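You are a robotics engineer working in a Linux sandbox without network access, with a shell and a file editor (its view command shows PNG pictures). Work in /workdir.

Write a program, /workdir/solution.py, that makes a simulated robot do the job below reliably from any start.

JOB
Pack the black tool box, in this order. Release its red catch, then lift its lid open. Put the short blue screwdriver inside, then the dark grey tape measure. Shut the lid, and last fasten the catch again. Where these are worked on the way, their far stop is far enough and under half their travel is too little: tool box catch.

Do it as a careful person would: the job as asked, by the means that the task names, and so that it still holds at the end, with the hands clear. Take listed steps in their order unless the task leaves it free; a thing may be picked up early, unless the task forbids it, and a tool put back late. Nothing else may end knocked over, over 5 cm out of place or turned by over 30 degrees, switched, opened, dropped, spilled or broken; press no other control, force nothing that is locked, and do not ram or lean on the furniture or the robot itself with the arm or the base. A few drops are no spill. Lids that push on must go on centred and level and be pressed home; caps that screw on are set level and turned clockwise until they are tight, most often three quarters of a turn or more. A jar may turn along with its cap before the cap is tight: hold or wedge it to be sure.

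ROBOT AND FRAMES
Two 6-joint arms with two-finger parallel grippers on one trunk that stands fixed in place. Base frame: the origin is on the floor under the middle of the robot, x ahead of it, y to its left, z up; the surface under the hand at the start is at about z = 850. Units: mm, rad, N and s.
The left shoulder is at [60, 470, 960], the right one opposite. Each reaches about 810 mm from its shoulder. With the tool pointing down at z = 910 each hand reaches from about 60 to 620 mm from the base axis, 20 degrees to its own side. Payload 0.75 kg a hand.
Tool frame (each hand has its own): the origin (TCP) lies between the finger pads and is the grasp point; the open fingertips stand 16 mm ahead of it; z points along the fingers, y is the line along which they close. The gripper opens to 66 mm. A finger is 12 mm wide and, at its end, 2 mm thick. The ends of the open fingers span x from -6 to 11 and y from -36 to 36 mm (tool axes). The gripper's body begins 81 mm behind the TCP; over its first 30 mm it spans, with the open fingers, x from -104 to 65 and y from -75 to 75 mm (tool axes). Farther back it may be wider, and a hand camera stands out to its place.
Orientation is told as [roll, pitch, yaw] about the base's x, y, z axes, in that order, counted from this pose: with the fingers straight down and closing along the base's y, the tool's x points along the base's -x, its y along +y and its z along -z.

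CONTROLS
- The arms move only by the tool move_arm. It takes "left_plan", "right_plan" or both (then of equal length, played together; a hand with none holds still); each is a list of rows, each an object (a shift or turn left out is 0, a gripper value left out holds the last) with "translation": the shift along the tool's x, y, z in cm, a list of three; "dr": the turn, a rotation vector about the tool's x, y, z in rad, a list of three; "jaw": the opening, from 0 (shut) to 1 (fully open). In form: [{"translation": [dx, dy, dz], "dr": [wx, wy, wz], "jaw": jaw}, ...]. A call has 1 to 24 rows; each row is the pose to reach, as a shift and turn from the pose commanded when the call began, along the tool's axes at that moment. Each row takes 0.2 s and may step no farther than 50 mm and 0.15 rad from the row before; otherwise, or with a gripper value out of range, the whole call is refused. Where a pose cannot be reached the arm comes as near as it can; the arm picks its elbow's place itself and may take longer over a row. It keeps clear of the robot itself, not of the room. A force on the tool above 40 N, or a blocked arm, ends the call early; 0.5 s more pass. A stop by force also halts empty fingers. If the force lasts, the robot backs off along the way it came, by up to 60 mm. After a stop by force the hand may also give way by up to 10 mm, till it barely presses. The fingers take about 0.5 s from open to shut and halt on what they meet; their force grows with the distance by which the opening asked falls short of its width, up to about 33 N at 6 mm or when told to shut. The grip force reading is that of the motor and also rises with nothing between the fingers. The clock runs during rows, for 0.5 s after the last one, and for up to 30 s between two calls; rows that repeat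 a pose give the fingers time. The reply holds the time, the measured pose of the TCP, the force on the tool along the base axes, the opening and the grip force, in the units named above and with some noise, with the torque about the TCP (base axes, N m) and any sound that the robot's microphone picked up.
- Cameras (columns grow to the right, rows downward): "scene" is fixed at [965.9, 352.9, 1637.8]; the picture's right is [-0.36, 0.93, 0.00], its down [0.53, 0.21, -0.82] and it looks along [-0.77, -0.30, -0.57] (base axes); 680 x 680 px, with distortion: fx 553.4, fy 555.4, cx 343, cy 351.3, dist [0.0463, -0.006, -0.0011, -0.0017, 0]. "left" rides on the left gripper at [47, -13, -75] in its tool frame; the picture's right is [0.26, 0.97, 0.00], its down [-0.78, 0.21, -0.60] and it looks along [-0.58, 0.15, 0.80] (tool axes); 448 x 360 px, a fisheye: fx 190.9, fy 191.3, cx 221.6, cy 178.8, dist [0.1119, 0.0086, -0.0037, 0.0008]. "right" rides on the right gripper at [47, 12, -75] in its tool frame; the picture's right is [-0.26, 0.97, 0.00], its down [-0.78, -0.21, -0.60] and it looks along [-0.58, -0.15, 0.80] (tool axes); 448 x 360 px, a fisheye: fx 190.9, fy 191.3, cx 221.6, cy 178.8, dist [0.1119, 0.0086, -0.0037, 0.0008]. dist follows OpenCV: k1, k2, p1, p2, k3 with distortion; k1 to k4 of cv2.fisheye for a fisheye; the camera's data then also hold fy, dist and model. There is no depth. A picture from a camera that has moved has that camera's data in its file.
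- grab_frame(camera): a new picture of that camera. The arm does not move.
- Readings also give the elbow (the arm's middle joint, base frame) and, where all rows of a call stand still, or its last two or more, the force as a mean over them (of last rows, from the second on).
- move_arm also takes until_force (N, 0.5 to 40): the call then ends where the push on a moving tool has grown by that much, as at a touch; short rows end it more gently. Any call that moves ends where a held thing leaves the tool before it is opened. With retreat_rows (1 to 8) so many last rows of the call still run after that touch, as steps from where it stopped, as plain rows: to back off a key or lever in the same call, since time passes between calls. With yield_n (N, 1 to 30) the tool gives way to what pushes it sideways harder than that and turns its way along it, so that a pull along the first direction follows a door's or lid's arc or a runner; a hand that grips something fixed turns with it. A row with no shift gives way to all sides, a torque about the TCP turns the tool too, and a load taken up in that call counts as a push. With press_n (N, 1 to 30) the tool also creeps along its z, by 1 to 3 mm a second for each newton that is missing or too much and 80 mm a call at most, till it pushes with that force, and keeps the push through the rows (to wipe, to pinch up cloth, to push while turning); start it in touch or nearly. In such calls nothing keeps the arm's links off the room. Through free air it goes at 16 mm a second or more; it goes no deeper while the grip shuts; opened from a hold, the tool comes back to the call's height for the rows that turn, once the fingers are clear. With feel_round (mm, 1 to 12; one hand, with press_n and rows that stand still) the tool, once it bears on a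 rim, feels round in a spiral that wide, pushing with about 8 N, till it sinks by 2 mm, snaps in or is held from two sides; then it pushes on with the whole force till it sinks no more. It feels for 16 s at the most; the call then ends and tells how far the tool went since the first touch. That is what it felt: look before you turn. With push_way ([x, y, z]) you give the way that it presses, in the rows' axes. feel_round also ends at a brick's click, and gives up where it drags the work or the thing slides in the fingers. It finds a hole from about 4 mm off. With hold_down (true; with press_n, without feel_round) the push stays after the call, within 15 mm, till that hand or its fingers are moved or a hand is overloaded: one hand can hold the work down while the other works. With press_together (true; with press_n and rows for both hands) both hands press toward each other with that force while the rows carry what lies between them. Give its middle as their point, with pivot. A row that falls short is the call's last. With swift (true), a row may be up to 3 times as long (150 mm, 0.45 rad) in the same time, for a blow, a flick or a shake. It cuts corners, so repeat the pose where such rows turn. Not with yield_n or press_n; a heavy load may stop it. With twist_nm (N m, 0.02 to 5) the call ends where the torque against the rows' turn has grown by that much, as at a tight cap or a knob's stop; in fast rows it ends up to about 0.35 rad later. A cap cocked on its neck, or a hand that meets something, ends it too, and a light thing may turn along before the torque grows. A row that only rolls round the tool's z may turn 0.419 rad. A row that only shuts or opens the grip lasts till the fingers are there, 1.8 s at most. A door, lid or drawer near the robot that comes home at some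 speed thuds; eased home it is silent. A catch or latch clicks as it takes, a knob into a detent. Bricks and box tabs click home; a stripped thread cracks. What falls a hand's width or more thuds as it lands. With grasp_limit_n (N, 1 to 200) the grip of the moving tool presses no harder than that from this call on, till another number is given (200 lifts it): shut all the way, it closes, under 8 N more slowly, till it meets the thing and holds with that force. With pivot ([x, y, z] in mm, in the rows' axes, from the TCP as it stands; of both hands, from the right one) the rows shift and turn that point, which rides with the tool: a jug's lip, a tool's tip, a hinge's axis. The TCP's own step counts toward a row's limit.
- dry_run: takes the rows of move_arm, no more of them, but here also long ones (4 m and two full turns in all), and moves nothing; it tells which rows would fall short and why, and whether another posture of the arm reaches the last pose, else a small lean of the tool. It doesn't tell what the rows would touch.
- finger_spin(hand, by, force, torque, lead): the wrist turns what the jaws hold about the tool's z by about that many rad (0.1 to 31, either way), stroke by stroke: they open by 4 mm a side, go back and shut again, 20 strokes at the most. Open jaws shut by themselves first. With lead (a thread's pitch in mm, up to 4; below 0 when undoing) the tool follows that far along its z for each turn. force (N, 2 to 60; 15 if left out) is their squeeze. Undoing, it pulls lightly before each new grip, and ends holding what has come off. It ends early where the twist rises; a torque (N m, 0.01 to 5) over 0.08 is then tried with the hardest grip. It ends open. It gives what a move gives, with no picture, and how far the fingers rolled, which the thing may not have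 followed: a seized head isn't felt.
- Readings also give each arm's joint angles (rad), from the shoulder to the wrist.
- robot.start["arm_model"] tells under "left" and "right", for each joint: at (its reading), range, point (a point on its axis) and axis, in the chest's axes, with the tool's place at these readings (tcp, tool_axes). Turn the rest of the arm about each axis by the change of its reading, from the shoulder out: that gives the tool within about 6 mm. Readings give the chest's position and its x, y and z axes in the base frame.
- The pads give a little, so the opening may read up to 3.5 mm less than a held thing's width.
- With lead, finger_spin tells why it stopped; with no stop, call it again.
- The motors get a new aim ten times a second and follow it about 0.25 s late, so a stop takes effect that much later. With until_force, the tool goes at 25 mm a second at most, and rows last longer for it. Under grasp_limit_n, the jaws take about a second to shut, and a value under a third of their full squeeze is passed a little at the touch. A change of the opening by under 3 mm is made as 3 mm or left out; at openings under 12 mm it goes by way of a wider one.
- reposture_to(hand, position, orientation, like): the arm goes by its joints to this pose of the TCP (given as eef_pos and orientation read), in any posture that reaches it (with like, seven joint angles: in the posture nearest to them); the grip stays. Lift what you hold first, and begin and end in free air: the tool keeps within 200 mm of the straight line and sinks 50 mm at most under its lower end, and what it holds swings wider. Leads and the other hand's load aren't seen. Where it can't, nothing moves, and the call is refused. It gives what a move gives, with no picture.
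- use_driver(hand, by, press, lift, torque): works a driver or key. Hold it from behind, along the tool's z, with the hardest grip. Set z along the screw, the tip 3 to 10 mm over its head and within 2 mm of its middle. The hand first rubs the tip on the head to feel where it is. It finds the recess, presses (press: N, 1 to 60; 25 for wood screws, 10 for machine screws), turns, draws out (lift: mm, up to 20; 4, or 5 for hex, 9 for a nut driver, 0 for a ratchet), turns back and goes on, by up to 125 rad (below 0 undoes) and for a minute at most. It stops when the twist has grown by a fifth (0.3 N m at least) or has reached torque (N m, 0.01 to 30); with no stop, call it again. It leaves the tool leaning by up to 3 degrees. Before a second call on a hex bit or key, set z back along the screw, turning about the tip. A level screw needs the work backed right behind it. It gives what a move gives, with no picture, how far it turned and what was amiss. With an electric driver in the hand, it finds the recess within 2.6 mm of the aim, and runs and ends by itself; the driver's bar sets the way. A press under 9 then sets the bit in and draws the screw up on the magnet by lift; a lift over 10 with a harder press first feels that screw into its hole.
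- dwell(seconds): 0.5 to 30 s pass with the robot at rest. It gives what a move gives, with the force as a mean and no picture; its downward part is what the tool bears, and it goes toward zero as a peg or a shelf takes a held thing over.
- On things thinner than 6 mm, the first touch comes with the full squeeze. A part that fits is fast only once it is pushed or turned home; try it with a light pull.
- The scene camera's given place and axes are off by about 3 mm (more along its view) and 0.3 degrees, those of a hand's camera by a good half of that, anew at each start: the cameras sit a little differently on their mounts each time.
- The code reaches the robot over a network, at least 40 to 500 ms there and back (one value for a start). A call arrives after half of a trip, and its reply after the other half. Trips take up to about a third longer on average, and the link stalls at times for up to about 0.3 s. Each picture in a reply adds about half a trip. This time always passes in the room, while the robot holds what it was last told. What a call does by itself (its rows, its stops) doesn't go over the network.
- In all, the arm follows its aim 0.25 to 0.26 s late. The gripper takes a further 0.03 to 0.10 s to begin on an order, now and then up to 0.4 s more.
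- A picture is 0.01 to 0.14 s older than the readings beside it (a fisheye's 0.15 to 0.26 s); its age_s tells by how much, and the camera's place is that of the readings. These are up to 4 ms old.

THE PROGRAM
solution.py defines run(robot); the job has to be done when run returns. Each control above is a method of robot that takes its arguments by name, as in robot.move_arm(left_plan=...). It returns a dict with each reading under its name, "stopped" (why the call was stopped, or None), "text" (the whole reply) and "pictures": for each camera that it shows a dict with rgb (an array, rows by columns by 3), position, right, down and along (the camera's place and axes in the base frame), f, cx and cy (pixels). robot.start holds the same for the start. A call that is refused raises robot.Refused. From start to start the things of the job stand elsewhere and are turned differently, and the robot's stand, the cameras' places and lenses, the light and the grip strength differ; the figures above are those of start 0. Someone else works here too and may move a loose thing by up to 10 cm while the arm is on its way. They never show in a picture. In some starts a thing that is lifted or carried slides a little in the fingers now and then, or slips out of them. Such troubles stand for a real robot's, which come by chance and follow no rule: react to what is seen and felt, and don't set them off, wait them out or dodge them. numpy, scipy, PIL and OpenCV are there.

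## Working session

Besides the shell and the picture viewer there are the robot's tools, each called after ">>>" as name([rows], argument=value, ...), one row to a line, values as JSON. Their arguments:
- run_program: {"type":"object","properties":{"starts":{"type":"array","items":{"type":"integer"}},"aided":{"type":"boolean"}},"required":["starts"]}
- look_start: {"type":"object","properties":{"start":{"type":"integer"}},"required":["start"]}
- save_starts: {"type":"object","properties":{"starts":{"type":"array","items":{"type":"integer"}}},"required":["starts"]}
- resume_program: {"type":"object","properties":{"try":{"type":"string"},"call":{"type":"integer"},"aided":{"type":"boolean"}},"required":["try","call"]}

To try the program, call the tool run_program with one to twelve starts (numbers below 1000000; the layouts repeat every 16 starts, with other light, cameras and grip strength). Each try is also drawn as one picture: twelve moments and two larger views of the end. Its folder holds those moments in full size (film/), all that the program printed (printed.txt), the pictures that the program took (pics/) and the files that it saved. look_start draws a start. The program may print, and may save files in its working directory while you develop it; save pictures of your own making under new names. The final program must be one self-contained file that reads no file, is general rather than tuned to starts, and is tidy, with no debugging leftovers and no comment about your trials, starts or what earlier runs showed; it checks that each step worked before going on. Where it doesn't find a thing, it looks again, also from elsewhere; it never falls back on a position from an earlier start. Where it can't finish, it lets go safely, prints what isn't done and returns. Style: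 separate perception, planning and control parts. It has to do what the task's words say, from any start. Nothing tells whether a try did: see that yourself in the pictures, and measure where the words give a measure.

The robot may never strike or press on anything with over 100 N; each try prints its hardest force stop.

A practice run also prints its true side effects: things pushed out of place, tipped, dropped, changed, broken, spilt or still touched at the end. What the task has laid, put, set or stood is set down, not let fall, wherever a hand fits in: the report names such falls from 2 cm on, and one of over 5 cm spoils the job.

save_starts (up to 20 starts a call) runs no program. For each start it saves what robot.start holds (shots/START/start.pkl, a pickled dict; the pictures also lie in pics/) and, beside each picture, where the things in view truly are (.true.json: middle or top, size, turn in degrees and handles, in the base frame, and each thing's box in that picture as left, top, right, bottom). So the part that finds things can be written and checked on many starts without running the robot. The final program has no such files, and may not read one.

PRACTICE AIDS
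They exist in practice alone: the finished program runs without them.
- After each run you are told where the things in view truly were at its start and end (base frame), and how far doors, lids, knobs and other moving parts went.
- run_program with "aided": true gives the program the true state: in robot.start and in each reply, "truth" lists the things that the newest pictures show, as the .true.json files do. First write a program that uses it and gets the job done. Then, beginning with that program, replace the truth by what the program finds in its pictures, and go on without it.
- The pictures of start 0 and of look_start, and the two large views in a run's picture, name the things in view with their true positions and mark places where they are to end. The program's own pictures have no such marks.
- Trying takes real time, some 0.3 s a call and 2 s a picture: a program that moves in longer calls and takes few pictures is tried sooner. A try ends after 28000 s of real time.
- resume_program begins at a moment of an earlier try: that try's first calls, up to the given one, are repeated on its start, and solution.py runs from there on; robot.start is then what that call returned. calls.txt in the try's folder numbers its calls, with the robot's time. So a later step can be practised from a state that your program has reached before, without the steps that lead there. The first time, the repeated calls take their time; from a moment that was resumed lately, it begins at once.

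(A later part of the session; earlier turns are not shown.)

View /workdir/tmp/sc0.png

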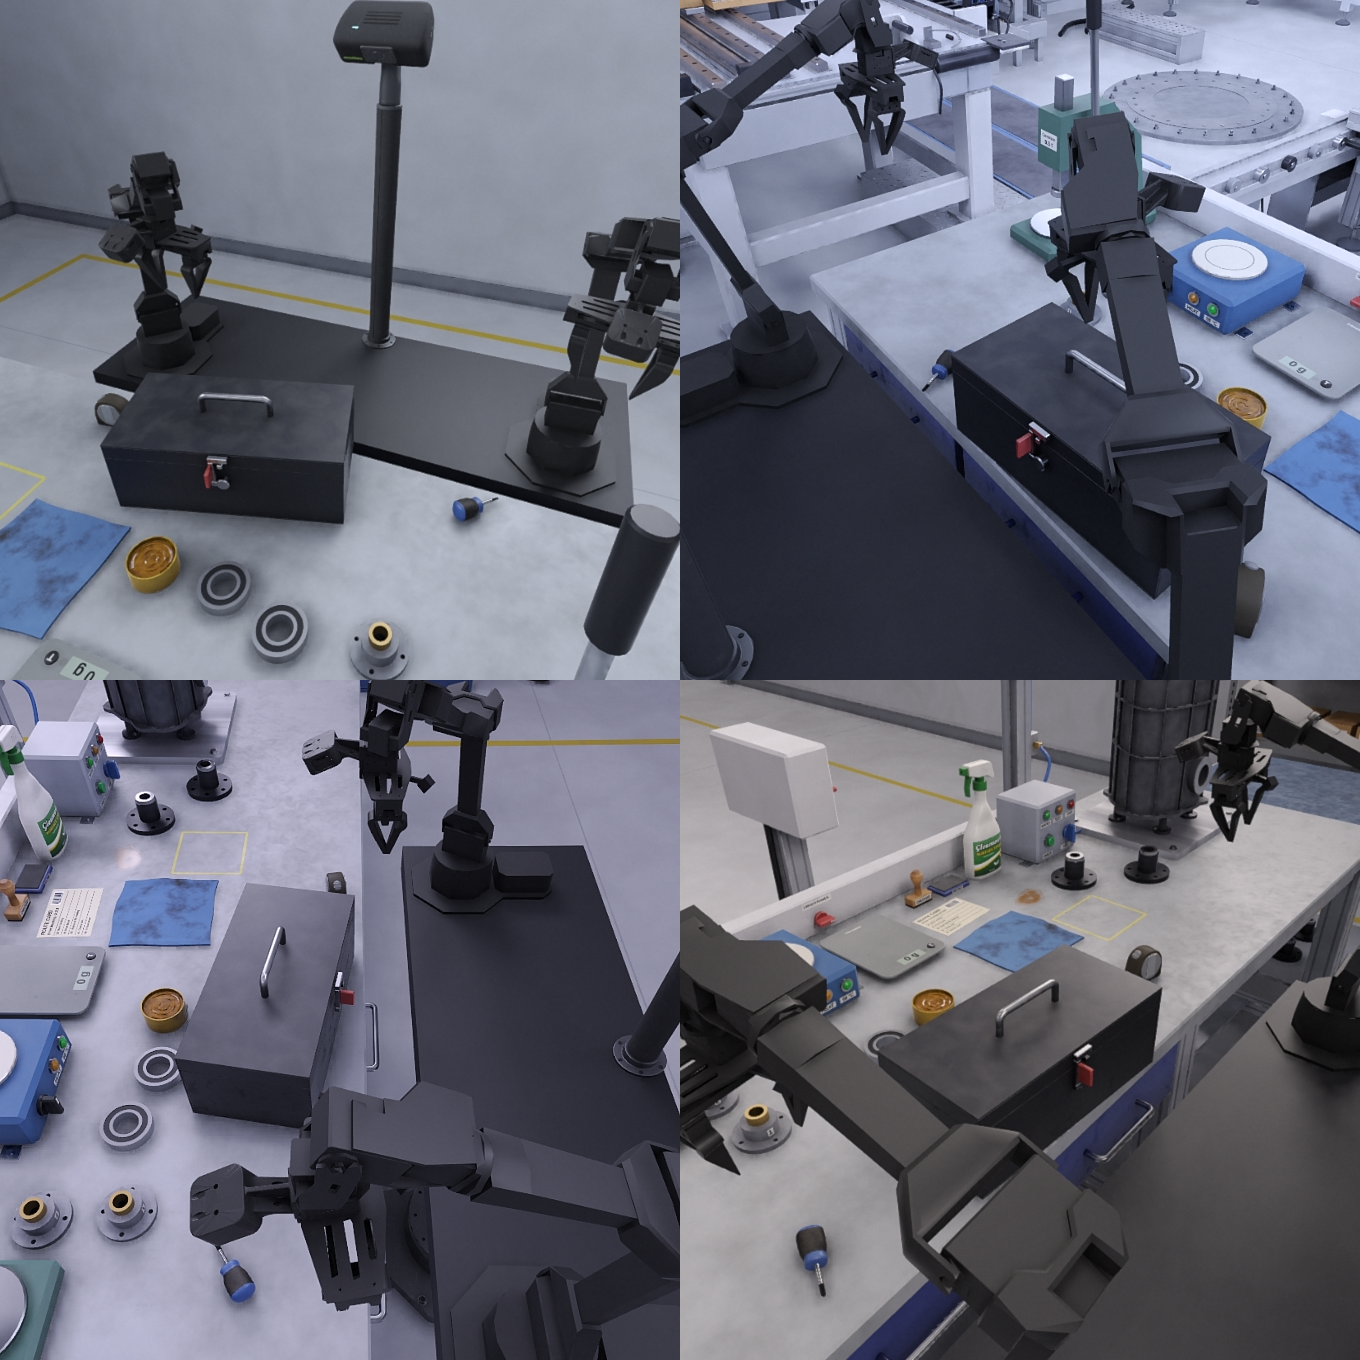

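View /workdir/tmp/sc1.png

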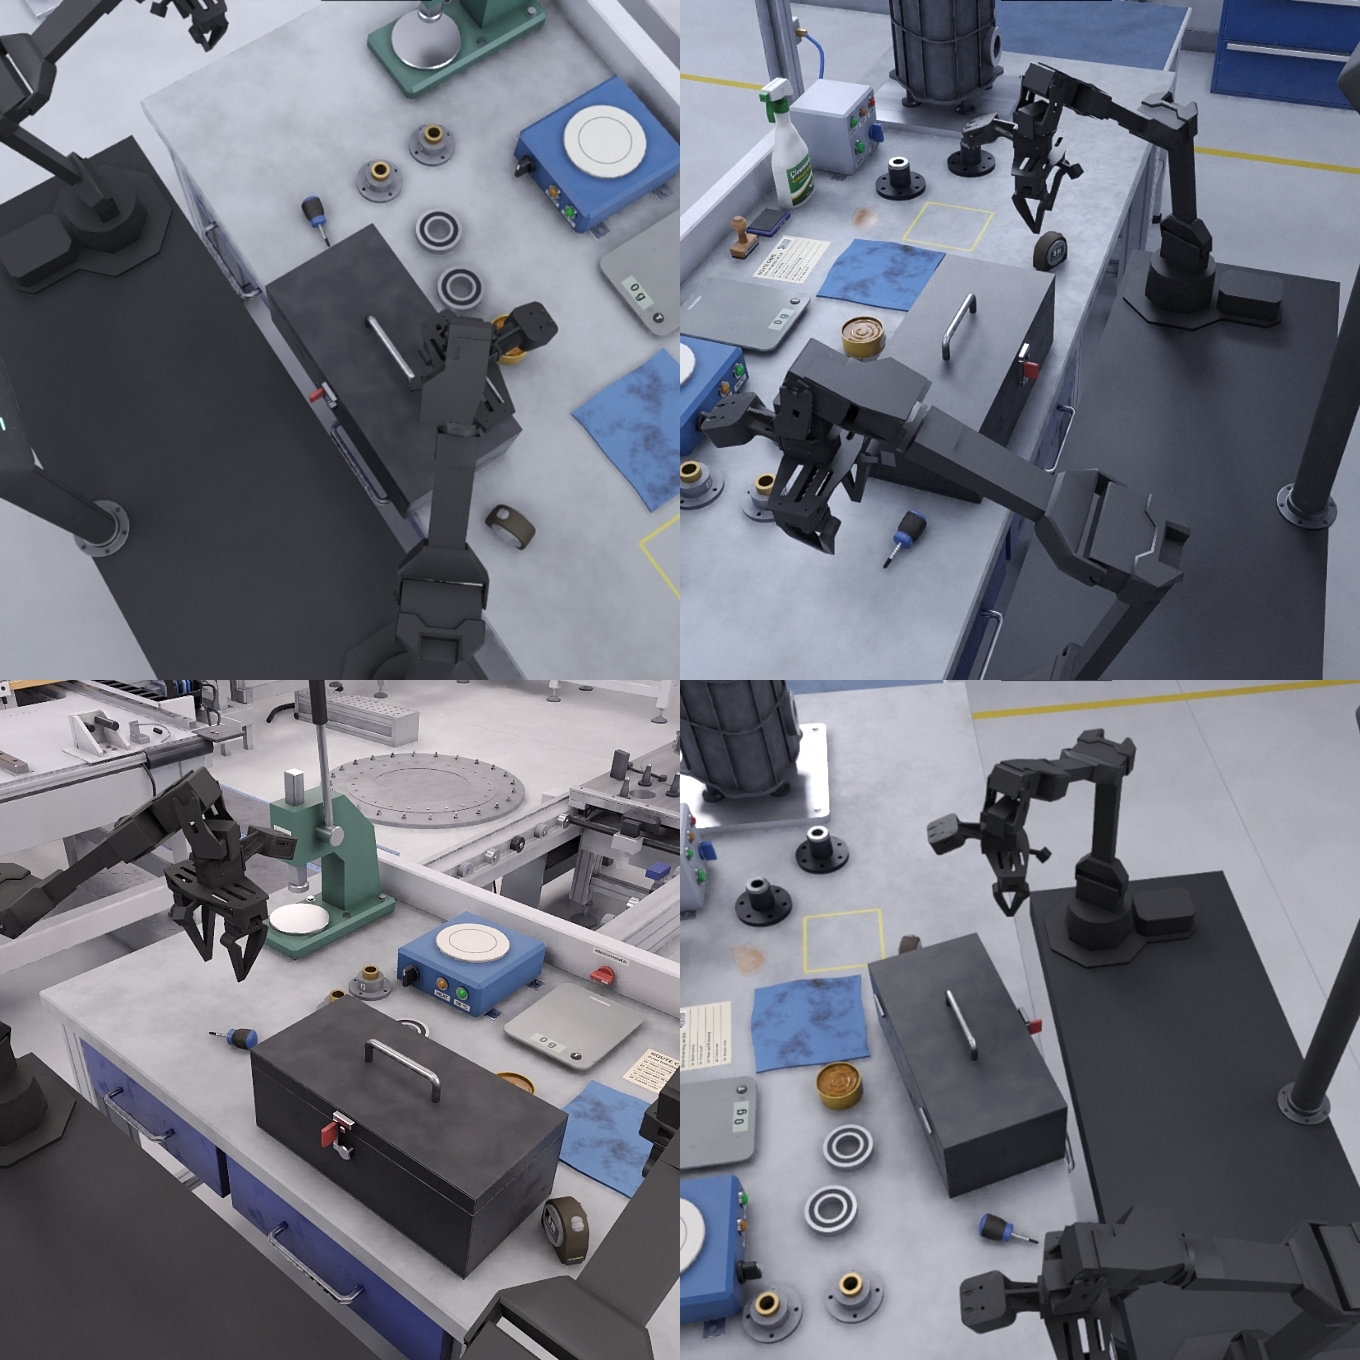

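View /workdir/tmp/sc2.png

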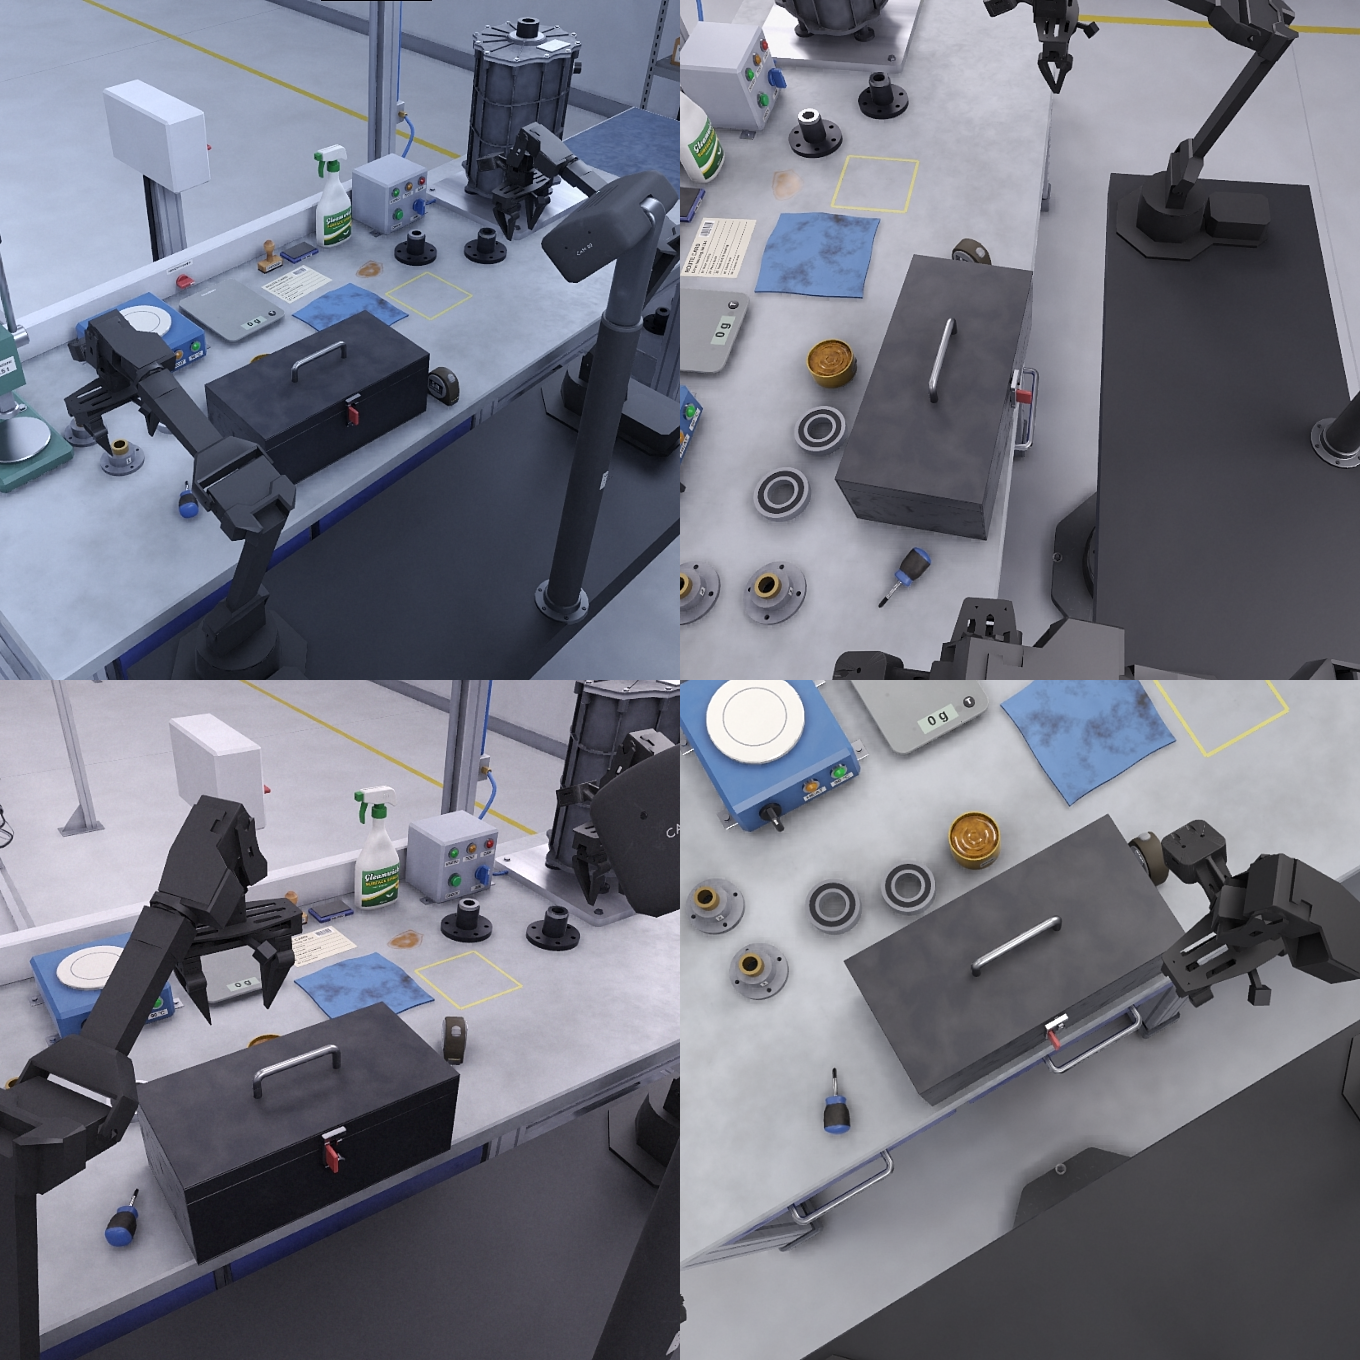

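View /workdir/tmp/sc3.png

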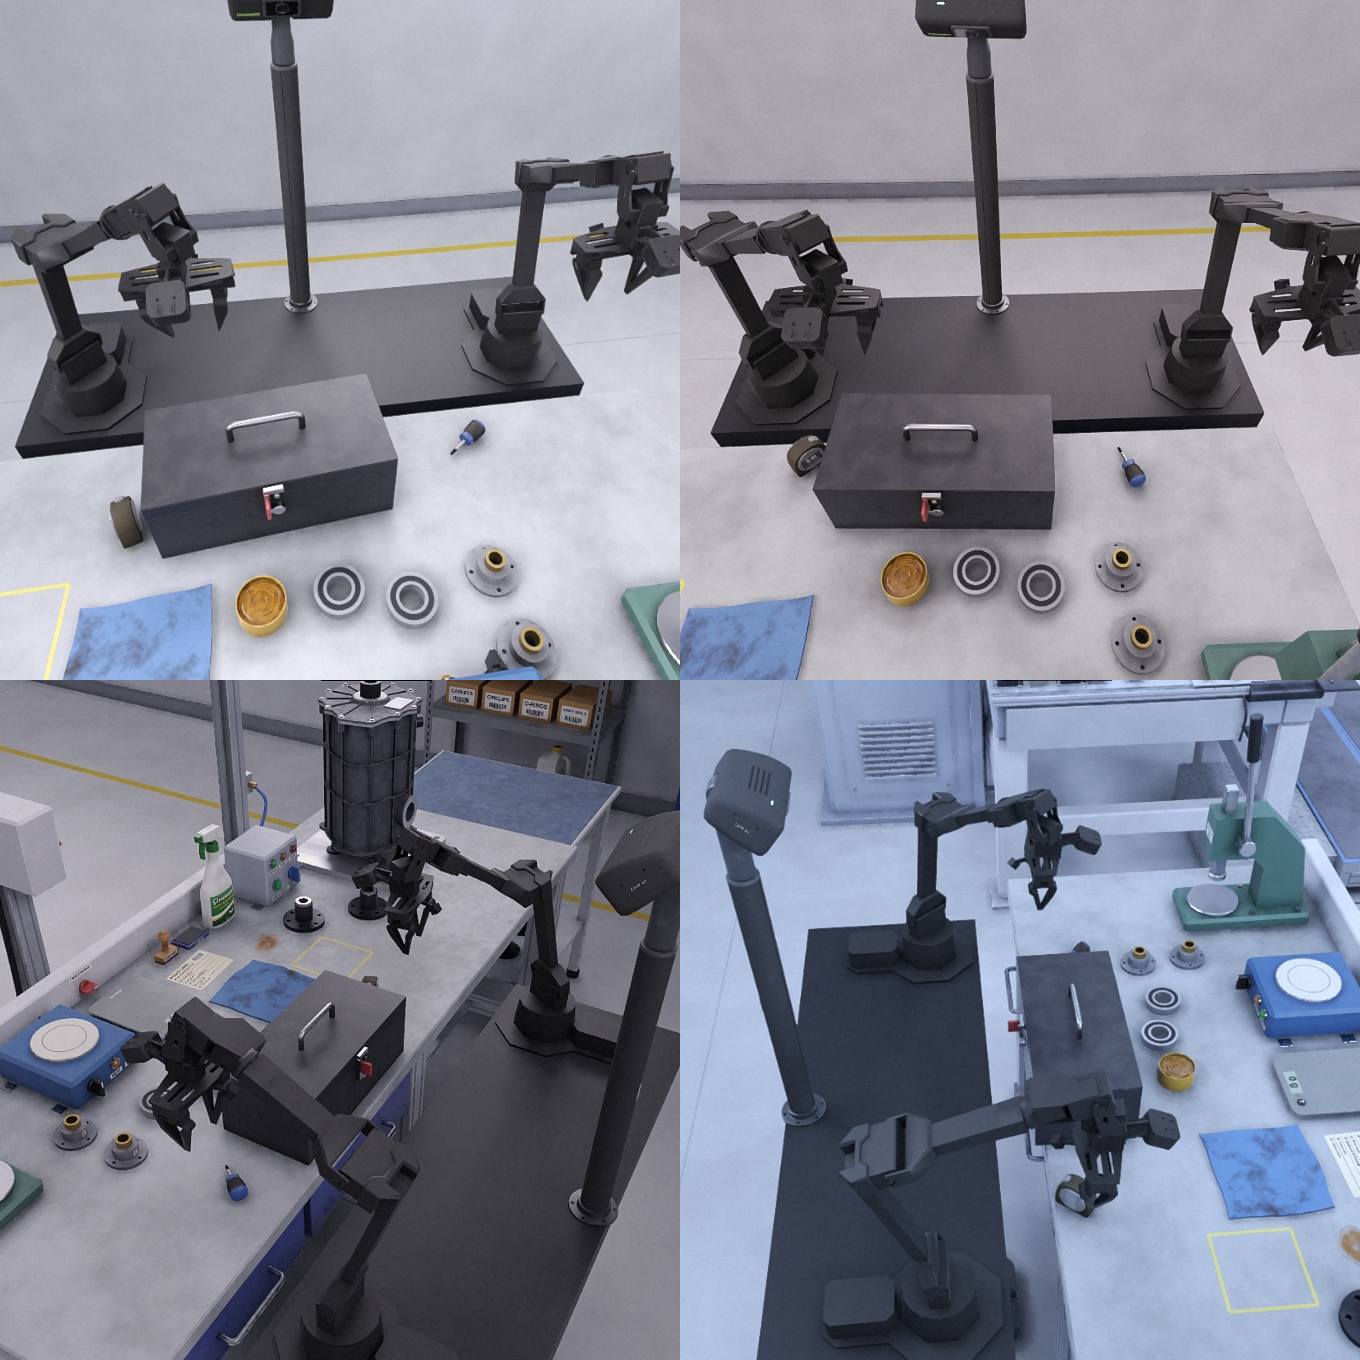

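```bash
cd /workdir; python3 -c "
from PIL import Image
import pickle,json
W=Image.new('RGB',(1400,1400))
for s in range(16):
    d=pickle.load(open(f'shots/{s}/start.pkl','rb'))
    t=[x for x in json.load(open(f'shots/{s}/pics/000_scene.true.json'))['things'] if x['name']=='tool box catch'][0]
    b=t['box'];cx=(b[0]+b[2])//2;cy=(b[1]+b[3])//2
    im=Image.fromarray(d['pictures']['scene']['rgb']).crop((cx-35,cy-35,cx+35,cy+35)).resize((350,350),Image.BICUBIC)
    im=im.point(lambda v:255*(v/255)**0.7)
    W.paste(im,((s%4)*350,(s//4)*350))
W.save('tmp/catch.png')
W=Image.new('RGB',(448*4,360*4))
for s in range(8):
    d=pickle.load(open(f'shots/{s}/start.pkl','rb'))
    for j,c in enumerate(['left','right']):
        W.paste(Image.fromarray(d['pictures'][c]['rgb']),(((s%2)*2+j)*448,(s//2)*360))
W.save('tmp/hands.png')
"
```

```text
(no output)
```

View /workdir/tmp/catch.png

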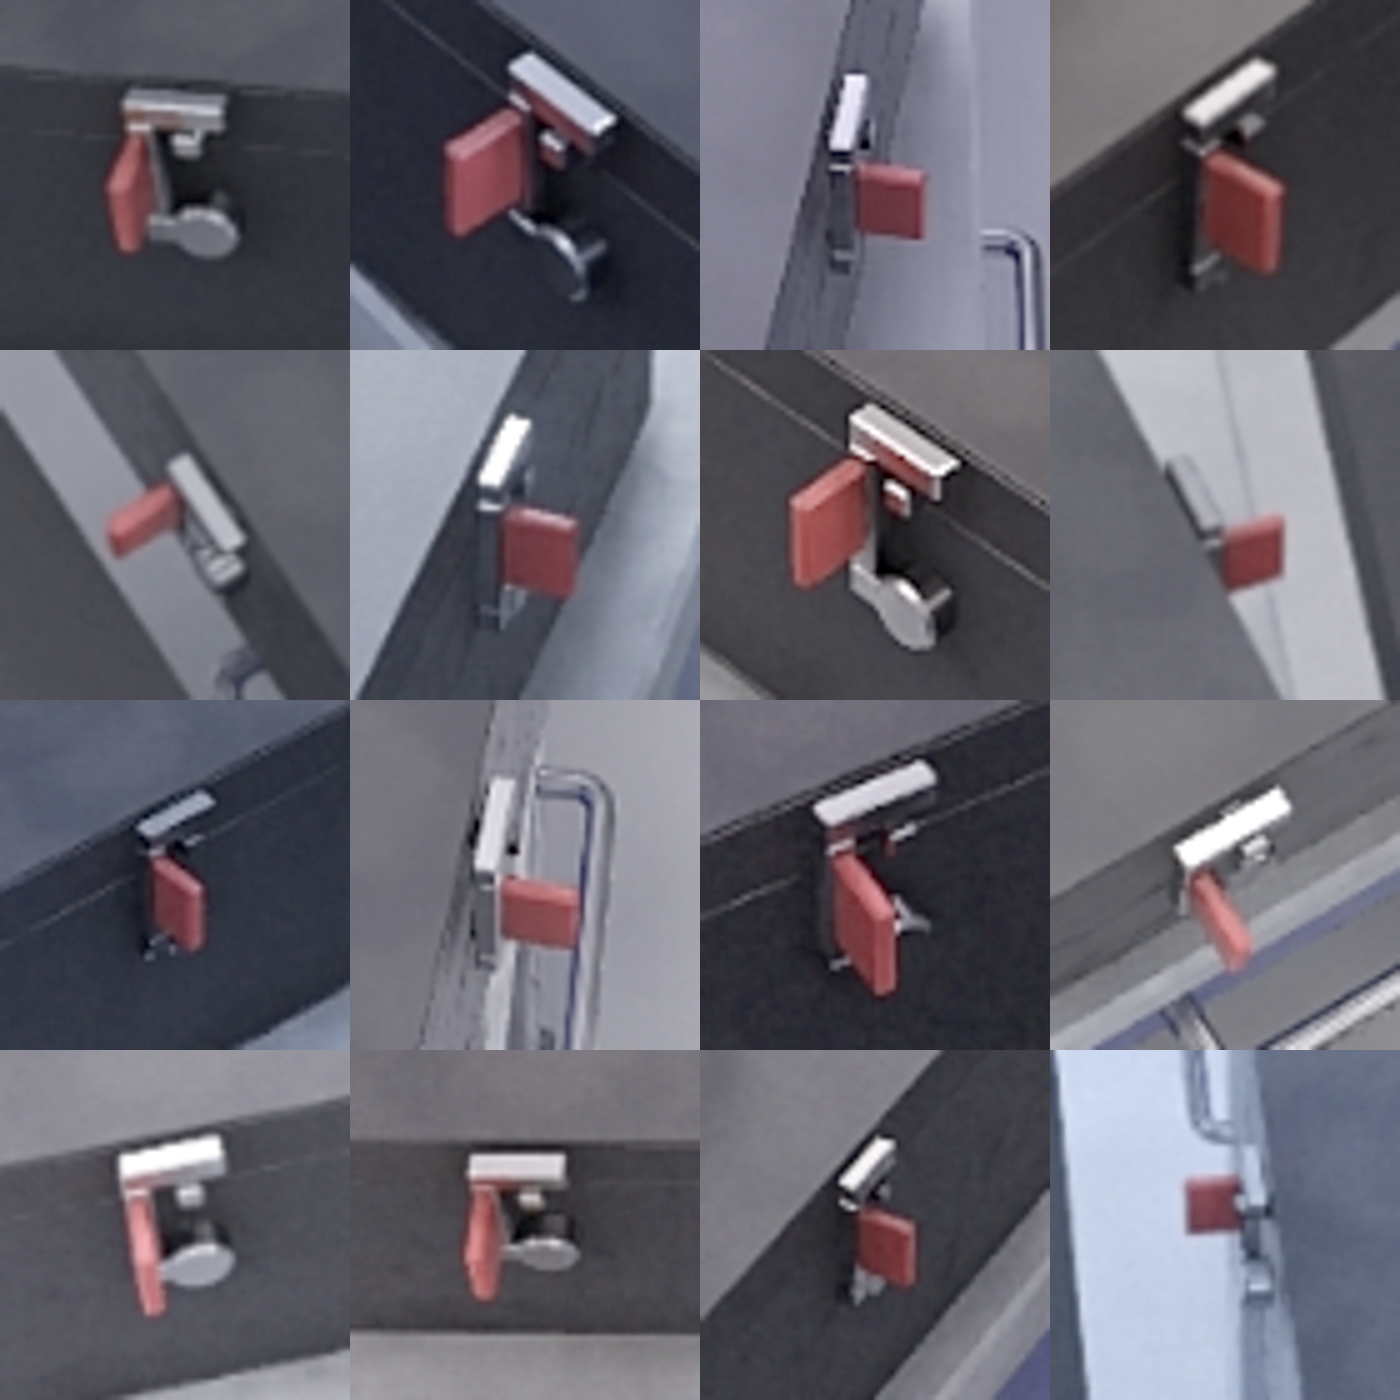

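View /workdir/tmp/hands.png

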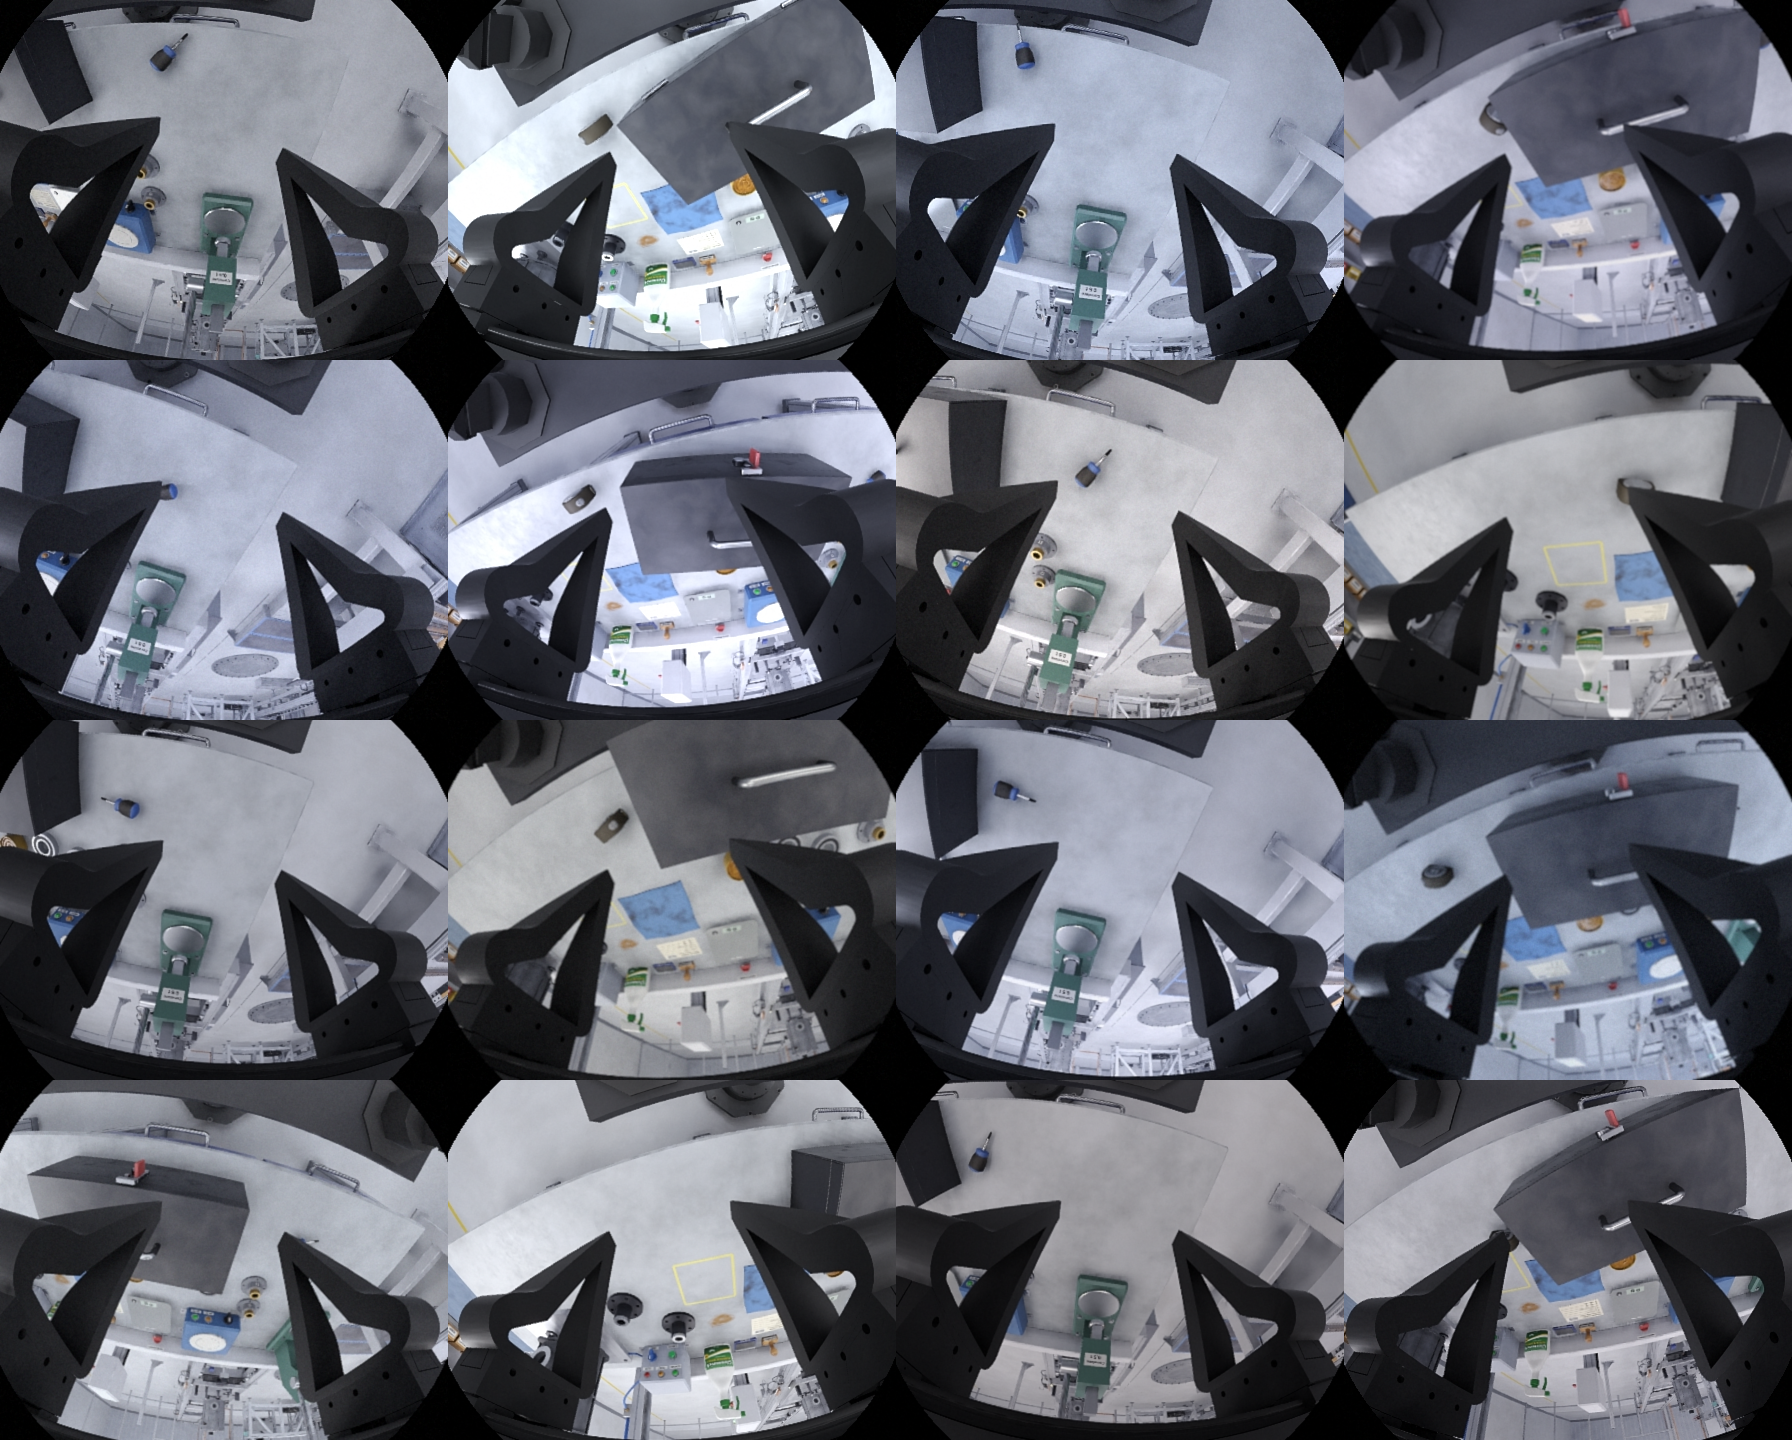

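```bash
cd /workdir; cat > solution.py <<'EOF'
import numpy as np, pickle, time
from scipy.spatial.transform import Rotation as Rot
def run(robot):
    log=[]
    print([a for a in dir(robot) if not a.startswith('_')])
    print(robot.start.keys())
    print(robot.start.get('truth'))
    def rec(tag,r):
        log.append((tag,r)); print(tag, list(r.keys()), list(r.get('pictures',{}).keys())); print(r['text'])
    rec('move',robot.move_arm(left_plan=[{'translation':[0,-2*i,0]} for i in range(1,8)]))
    rec('still',robot.move_arm(left_plan=[{'translation':[0,0,0]}]*3))
    rec('grab',robot.grab_frame(camera='left'))
    rec('dry',robot.dry_run(left_plan=[{'translation':[-60,0,0]}]))
    rec('repo',robot.reposture_to(hand='left',position=[280,150,1180],orientation=[0,0,0]))
    rec('dwell',robot.dwell(seconds=1))
    rec('grab',robot.grab_frame(camera='left'))
    rec('repo',robot.reposture_to(hand='left',position=[280,150,1180],orientation=[0.3,0.2,0.5]))
    rec('grab',robot.grab_frame(camera='left'))
    rec('grab',robot.grab_frame(camera='scene'))
    pickle.dump(log,open('log.pkl','wb'))
EOF
```

```text
(no output)
```

>>> run_program(starts=[3], aided=true)

```text
start 3: the program crashed; ended at 9 s after 8 calls; force stops 0; side effects: none; picture: runs/002_start3/film.png
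truly, at the start (base frame, mm): tool box catch middle [258.0, 22.0, 961.0], turned to 0.0 degrees (shut 0.0, open 70.0); tool box lid middle [368.0, 6.0, 996.0], turned to -0.0 degrees (shut 0.0, open 105.0); stubby screwdriver middle [368.0, 417.0, 866.0], turned 153.0 degrees; tool box middle [372.0, 6.0, 912.0], turned -4.0 degrees; tape measure middle [406.0, -397.0, 883.0], turned 77.0 degrees; bronze bush of cover one middle [620.0, 322.0, 884.0], slid to 0.0 (shut 0.0, open 14.0)
truly, at the end (base frame, mm): tool box catch middle [258.0, 22.0, 961.0], turned to 0.0 degrees (shut 0.0, open 70.0); tool box lid middle [368.0, 6.0, 996.0], turned to -0.0 degrees (shut 0.0, open 105.0); stubby screwdriver middle [368.0, 417.0, 866.0], turned 153.0 degrees; tool box middle [372.0, 6.0, 912.0], turned -4.0 degrees; tape measure middle [406.0, -397.0, 883.0], turned 77.0 degrees
truly, parts that move: tool box catch turns from 0 (shut) to 70 (open) degrees: 0 at the start, 0 to 0 on the way, 0 at the end; tool box lid turns from 0 (shut) to 105 (open) degrees: -0 at the start, -0 to -0 on the way, -0 at the end; bronze bush of cover one slides from 0 (shut) to 14 (open) mm: 0 at the start, 0 to 0 on the way, 0 at the end
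grip_force: 0.0
left_joint angles: [0.963, 0.218, 0.0, 0.881, 0.0, 2.054, 0.96]
left_elbow: [129.9, 369.0, 1240.2]
right_eef_pos: [300.3, -470.6, 1158.3]
right_orientation: [0.002, 0.009, -0.005]
right_ft_force: [1.0, 0.4, 1.1]
right_moment: [0.06, 0.0, -0.01]
right_finger_gap: 65.9
right_grip_force: 0.1
right_joint angles: [-0.003, -0.335, 0.0, 1.585, 0.002, 1.902, 0.002]
right_elbow: [17.0, -470.1, 1263.0]
chest position: [0.0, -0.0, 960.0]
chest axes: [[1.0, 0.0, 0.0], [0.0, 1.0, 0.0], [0.0, 0.0, 1.0]]
dwell ['stopped', 'text', 'clock', 'left_eef_pos', 'left_orientation', 'left_ft_force', 'left_mean force', 'left_moment', 'left_finger_gap', 'left_grip_force', 'left_joint angles', 'left_elbow', 'right_eef_pos', 'right_orientation', 'right_ft_force', 'right_mean force', 'right_moment', 'right_finger_gap', 'right_grip_force', 'right_joint angles', 'right_elbow', 'chest position', 'chest axes', 'truth', 'pictures'] []
clock: 7.8
left_eef_pos: [281.4, 150.7, 1176.1]
left_orientation: [0.01, 0.007, -0.004]
left_ft_force: [-7.7, 12.8, -12.6]
left_mean force: [-8.84, 14.49, -14.08]
left_moment: [-0.2, -0.2, -0.01]
left_finger_gap: 65.9
left_grip_force: 0.0
left_joint angles: [0.965, 0.222, 0.0, 0.878, 0.0, 2.056, 0.962]
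left_elbow: [130.0, 367.9, 1240.0]
right_eef_pos: [300.3, -470.6, 1158.3]
right_orientation: [0.002, 0.009, -0.005]
right_ft_force: [0.3, -1.0, 0.5]
right_mean force: [0.27, 0.39, 0.55]
right_moment: [0.03, -0.01, -0.02]
right_finger_gap: 65.9
right_grip_force: 0.0
right_joint angles: [-0.003, -0.335, 0.0, 1.585, 0.002, 1.902, 0.002]
right_elbow: [17.0, -470.1, 1263.0]
chest position: [0.0, -0.0, 960.0]
chest axes: [[1.0, 0.0, 0.0], [0.0, 1.0, 0.0], [0.0, 0.0, 1.0]]
grab ['stopped', 'text', 'taken', 'truth', 'pictures'] ['left']
taken
Traceback (most recent call last):
  File "solution.py", line 17, in run
    rec('repo',robot.reposture_to(hand='left',position=[280,150,1180],orientation=[0.3,0.2,0.5]))
               ~~~~~~~~~~~~~~~~~~^^^^^^^^^^^^^^^^^^^^^^^^^^^^^^^^^^^^^^^^^^^^^^^^^^^^^^^^^^^^^^^
Refused: it found no way there; nothing moved
```

```bash
cd /workdir; ls -R runs; cat runs/002_start3/calls.txt; grep -v -E "^(right_|chest)" runs/002_start3/printed.txt | cut -c1-700 | head -80
```

```text
runs:
002_start3

runs/002_start3:
calls.txt
film
film.png
pics
printed.txt
solution.py

runs/002_start3/film:
00_0s.png
01_0s.png
02_0s.png
03_6s.png
04_6s.png
05_6s.png
06_6s.png
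07_6s.png
08_6s.png
09_9s.png
10_9s.png
11_9s.png

runs/002_start3/pics:
000_left.json
000_left.png
000_right.json
000_right.png
000_scene.json
000_scene.png
003_left.json
003_left.png
008_left.json
008_left.png
1 2.1 s move_arm
2 3.5 s move_arm
3 3.8 s grab_frame
4 4.3 s dry_run
5 6.0 s reposture_to
6 7.8 s dwell
7 8.1 s grab_frame
['Refused', 'start']
dict_keys(['stopped', 'text', 'clock', 'left_eef_pos', 'left_orientation', 'left_ft_force', 'left_moment', 'left_finger_gap', 'left_grip_force', 'left_joint angles', 'left_elbow', 'right_eef_pos', 'right_orientation', 'right_ft_force', 'right_moment', 'right_finger_gap', 'right_grip_force', 'right_joint angles', 'right_elbow', 'chest position', 'chest axes', 'truth', 'pictures', 'arm_model'])
[{'name': 'tool box catch', 'centre': [258.0, 22.0, 961.0], 'handles': [[245.0, 30.0, 969.0]], 'moves': 'turns', 'axis': [-1.0, 0.06, 0.0], 'pivot': [268.0, 12.0, 939.0], 'now': 0.0, 'shut_open': [0.0, 70.0]}, {'name': 'tool box lid', 'centre': [368.0, 6.0, 996.0], 'handles': [[368.0, 6.0, 1034.0]], 'moves': 'turns', 'axis': [0.06, 1.0, 0.0], 'pivot': [472.0, -1.0, 969.0], 'now': -0.0, 'shut_open': [0.0, 105.0]}, {'name': 'stubby screwdriver', 'centre': [368.0, 417.0, 866.0], 'size': [95.0, 36.0, 33.0], 'yaw': 153.0, 'tilt': 0, 'foot_top_z': [850.0, 883.0], 'handles': [[391.0, 405.0, 866.0]]}, {'name': 'tool box', 'centre': [372.0, 6.0, 912.0], 'size': [208.0, 400.0, 124.0], 'yaw': -4.0, 'ti
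move ['stopped', 'text', 'clock', 'left_eef_pos', 'left_orientation', 'left_ft_force', 'left_moment', 'left_finger_gap', 'left_grip_force', 'left_joint angles', 'left_elbow', 'right_eef_pos', 'right_orientation', 'right_ft_force', 'right_moment', 'right_finger_gap', 'right_grip_force', 'right_joint angles', 'right_elbow', "left joints allow a turn about the tool's z of", 'chest position', 'chest axes', 'truth', 'pictures'] []
clock: 2.1
left_eef_pos: [297.3, 332.0, 1158.8]
left_orientation: [0.004, 0.007, 0.0]
left_ft_force: [-8.1, 5.7, -8.7]
left_moment: [0.1, 0.23, -0.04]
left_finger_gap: 65.9
left_grip_force: 0.0
left_joint angles: [0.527, -0.225, 0.0, 1.482, 0.002, 1.894, 0.525]
left_elbow: [52.0, 474.9, 1266.0]
left joints allow a turn about the tool's z of: [3.491, -2.443]
still ['stopped', 'text', 'clock', 'left_eef_pos', 'left_orientation', 'left_ft_force', 'left_mean force', 'left_moment', 'left_finger_gap', 'left_grip_force', 'left_joint angles', 'left_elbow', 'right_eef_pos', 'right_orientation', 'right_ft_force', 'right_mean force', 'right_moment', 'right_finger_gap', 'right_grip_force', 'right_joint angles', 'right_elbow', "left joints allow a turn about the tool's z of", 'chest position', 'chest axes', 'truth', 'pictures'] []
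clock: 3.5
left_eef_pos: [297.4, 330.8, 1159.8]
left_orientation: [0.002, 0.006, -0.002]
left_ft_force: [-7.3, 5.4, -7.8]
left_mean force: [-7.01, 5.58, -7.61]
left_moment: [0.01, 0.16, -0.05]
left_finger_gap: 65.9
left_grip_force: 0.1
left_joint angles: [0.529, -0.225, 0.0, 1.478, 0.002, 1.894, 0.527]
left_elbow: [53.1, 474.1, 1266.0]
left joints allow a turn about the tool's z of: [3.491, -2.443]
grab ['stopped', 'text', 'taken', 'truth', 'pictures'] ['left']
taken
dry ['stopped', 'text', 'left hand would fall short', 'truth', 'pictures'] []
left hand would fall short: row 1 (row 1: joint 5 at its end (1 is at the shoulder); short by 409.0 mm and 0.0 rad; no clear posture reaches the last pose from here)
repo ['stopped', 'text', 'clock', 'left_eef_pos', 'left_orientation', 'left_ft_force', 'left_moment', 'left_finger_gap', 'left_grip_force', 'left_joint angles', 'left_elbow', 'right_eef_pos', 'right_orientation', 'right_ft_force', 'right_moment', 'right_finger_gap', 'right_grip_force', 'right_joint angles', 'right_elbow', 'chest position', 'chest axes', 'truth', 'pictures'] []
clock: 6.0
left_eef_pos: [281.2, 151.3, 1176.0]
left_orientation: [0.01, 0.007, -0.002]
left_ft_force: [-10.2, 14.0, -14.1]
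left_moment: [-0.24, -0.23, -0.03]
left_finger_gap: 65.9
left_grip_force: 0.0
left_joint angles: [0.963, 0.218, 0.0, 0.881, 0.0, 2.054, 0.96]
left_elbow: [129.9, 369.0, 1240.2]
dwell ['stopped', 'text', 'clock', 'left_eef_pos', 'left_orientation', 'left_ft_force', 'left_mean force', 'left_moment', 'left_finger_gap', 'left_grip_force', 'left_joint angles', 'left_elbow', 'right_eef_pos', 'right_orientation', 'right_ft_force', 'right_mean force', 'right_moment', 'right_finger_gap', 'right_grip_force', 'right_joint angles', 'right_elbow', 'chest position', 'chest axes', 'truth', 'pictures'] []
clock: 7.8
left_eef_pos: [281.4, 150.7, 1176.1]
left_orientation: [0.01, 0.007, -0.004]
left_ft_force: [-7.7, 12.8, -12.6]
left_mean force: [-8.84, 14.49, -14.08]
left_moment: [-0.2, -0.2, -0.01]
left_finger_gap: 65.9
left_grip_force: 0.0
left_joint angles: [0.965, 0.222, 0.0, 0.878, 0.0, 2.056, 0.962]
left_elbow: [130.0, 367.9, 1240.0]
grab ['stopped', 'text', 'taken', 'truth', 'pictures'] ['left']
taken
Traceback (most recent call last):
  File "solution.py", line 17, in run
    rec('repo',robot.reposture_to(hand='left',position=[280,150,1180],orientation=[0.3,0.2,0.5]))
               ~~~~~~~~~~~~~~~~~~^^^^^^^^^^^^^^^^^^^^^^^^^^^^^^^^^^^^^^^^^^^^^^^^^^^^^^^^^^^^^^^
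Refused: it found no way there; nothing moved
```

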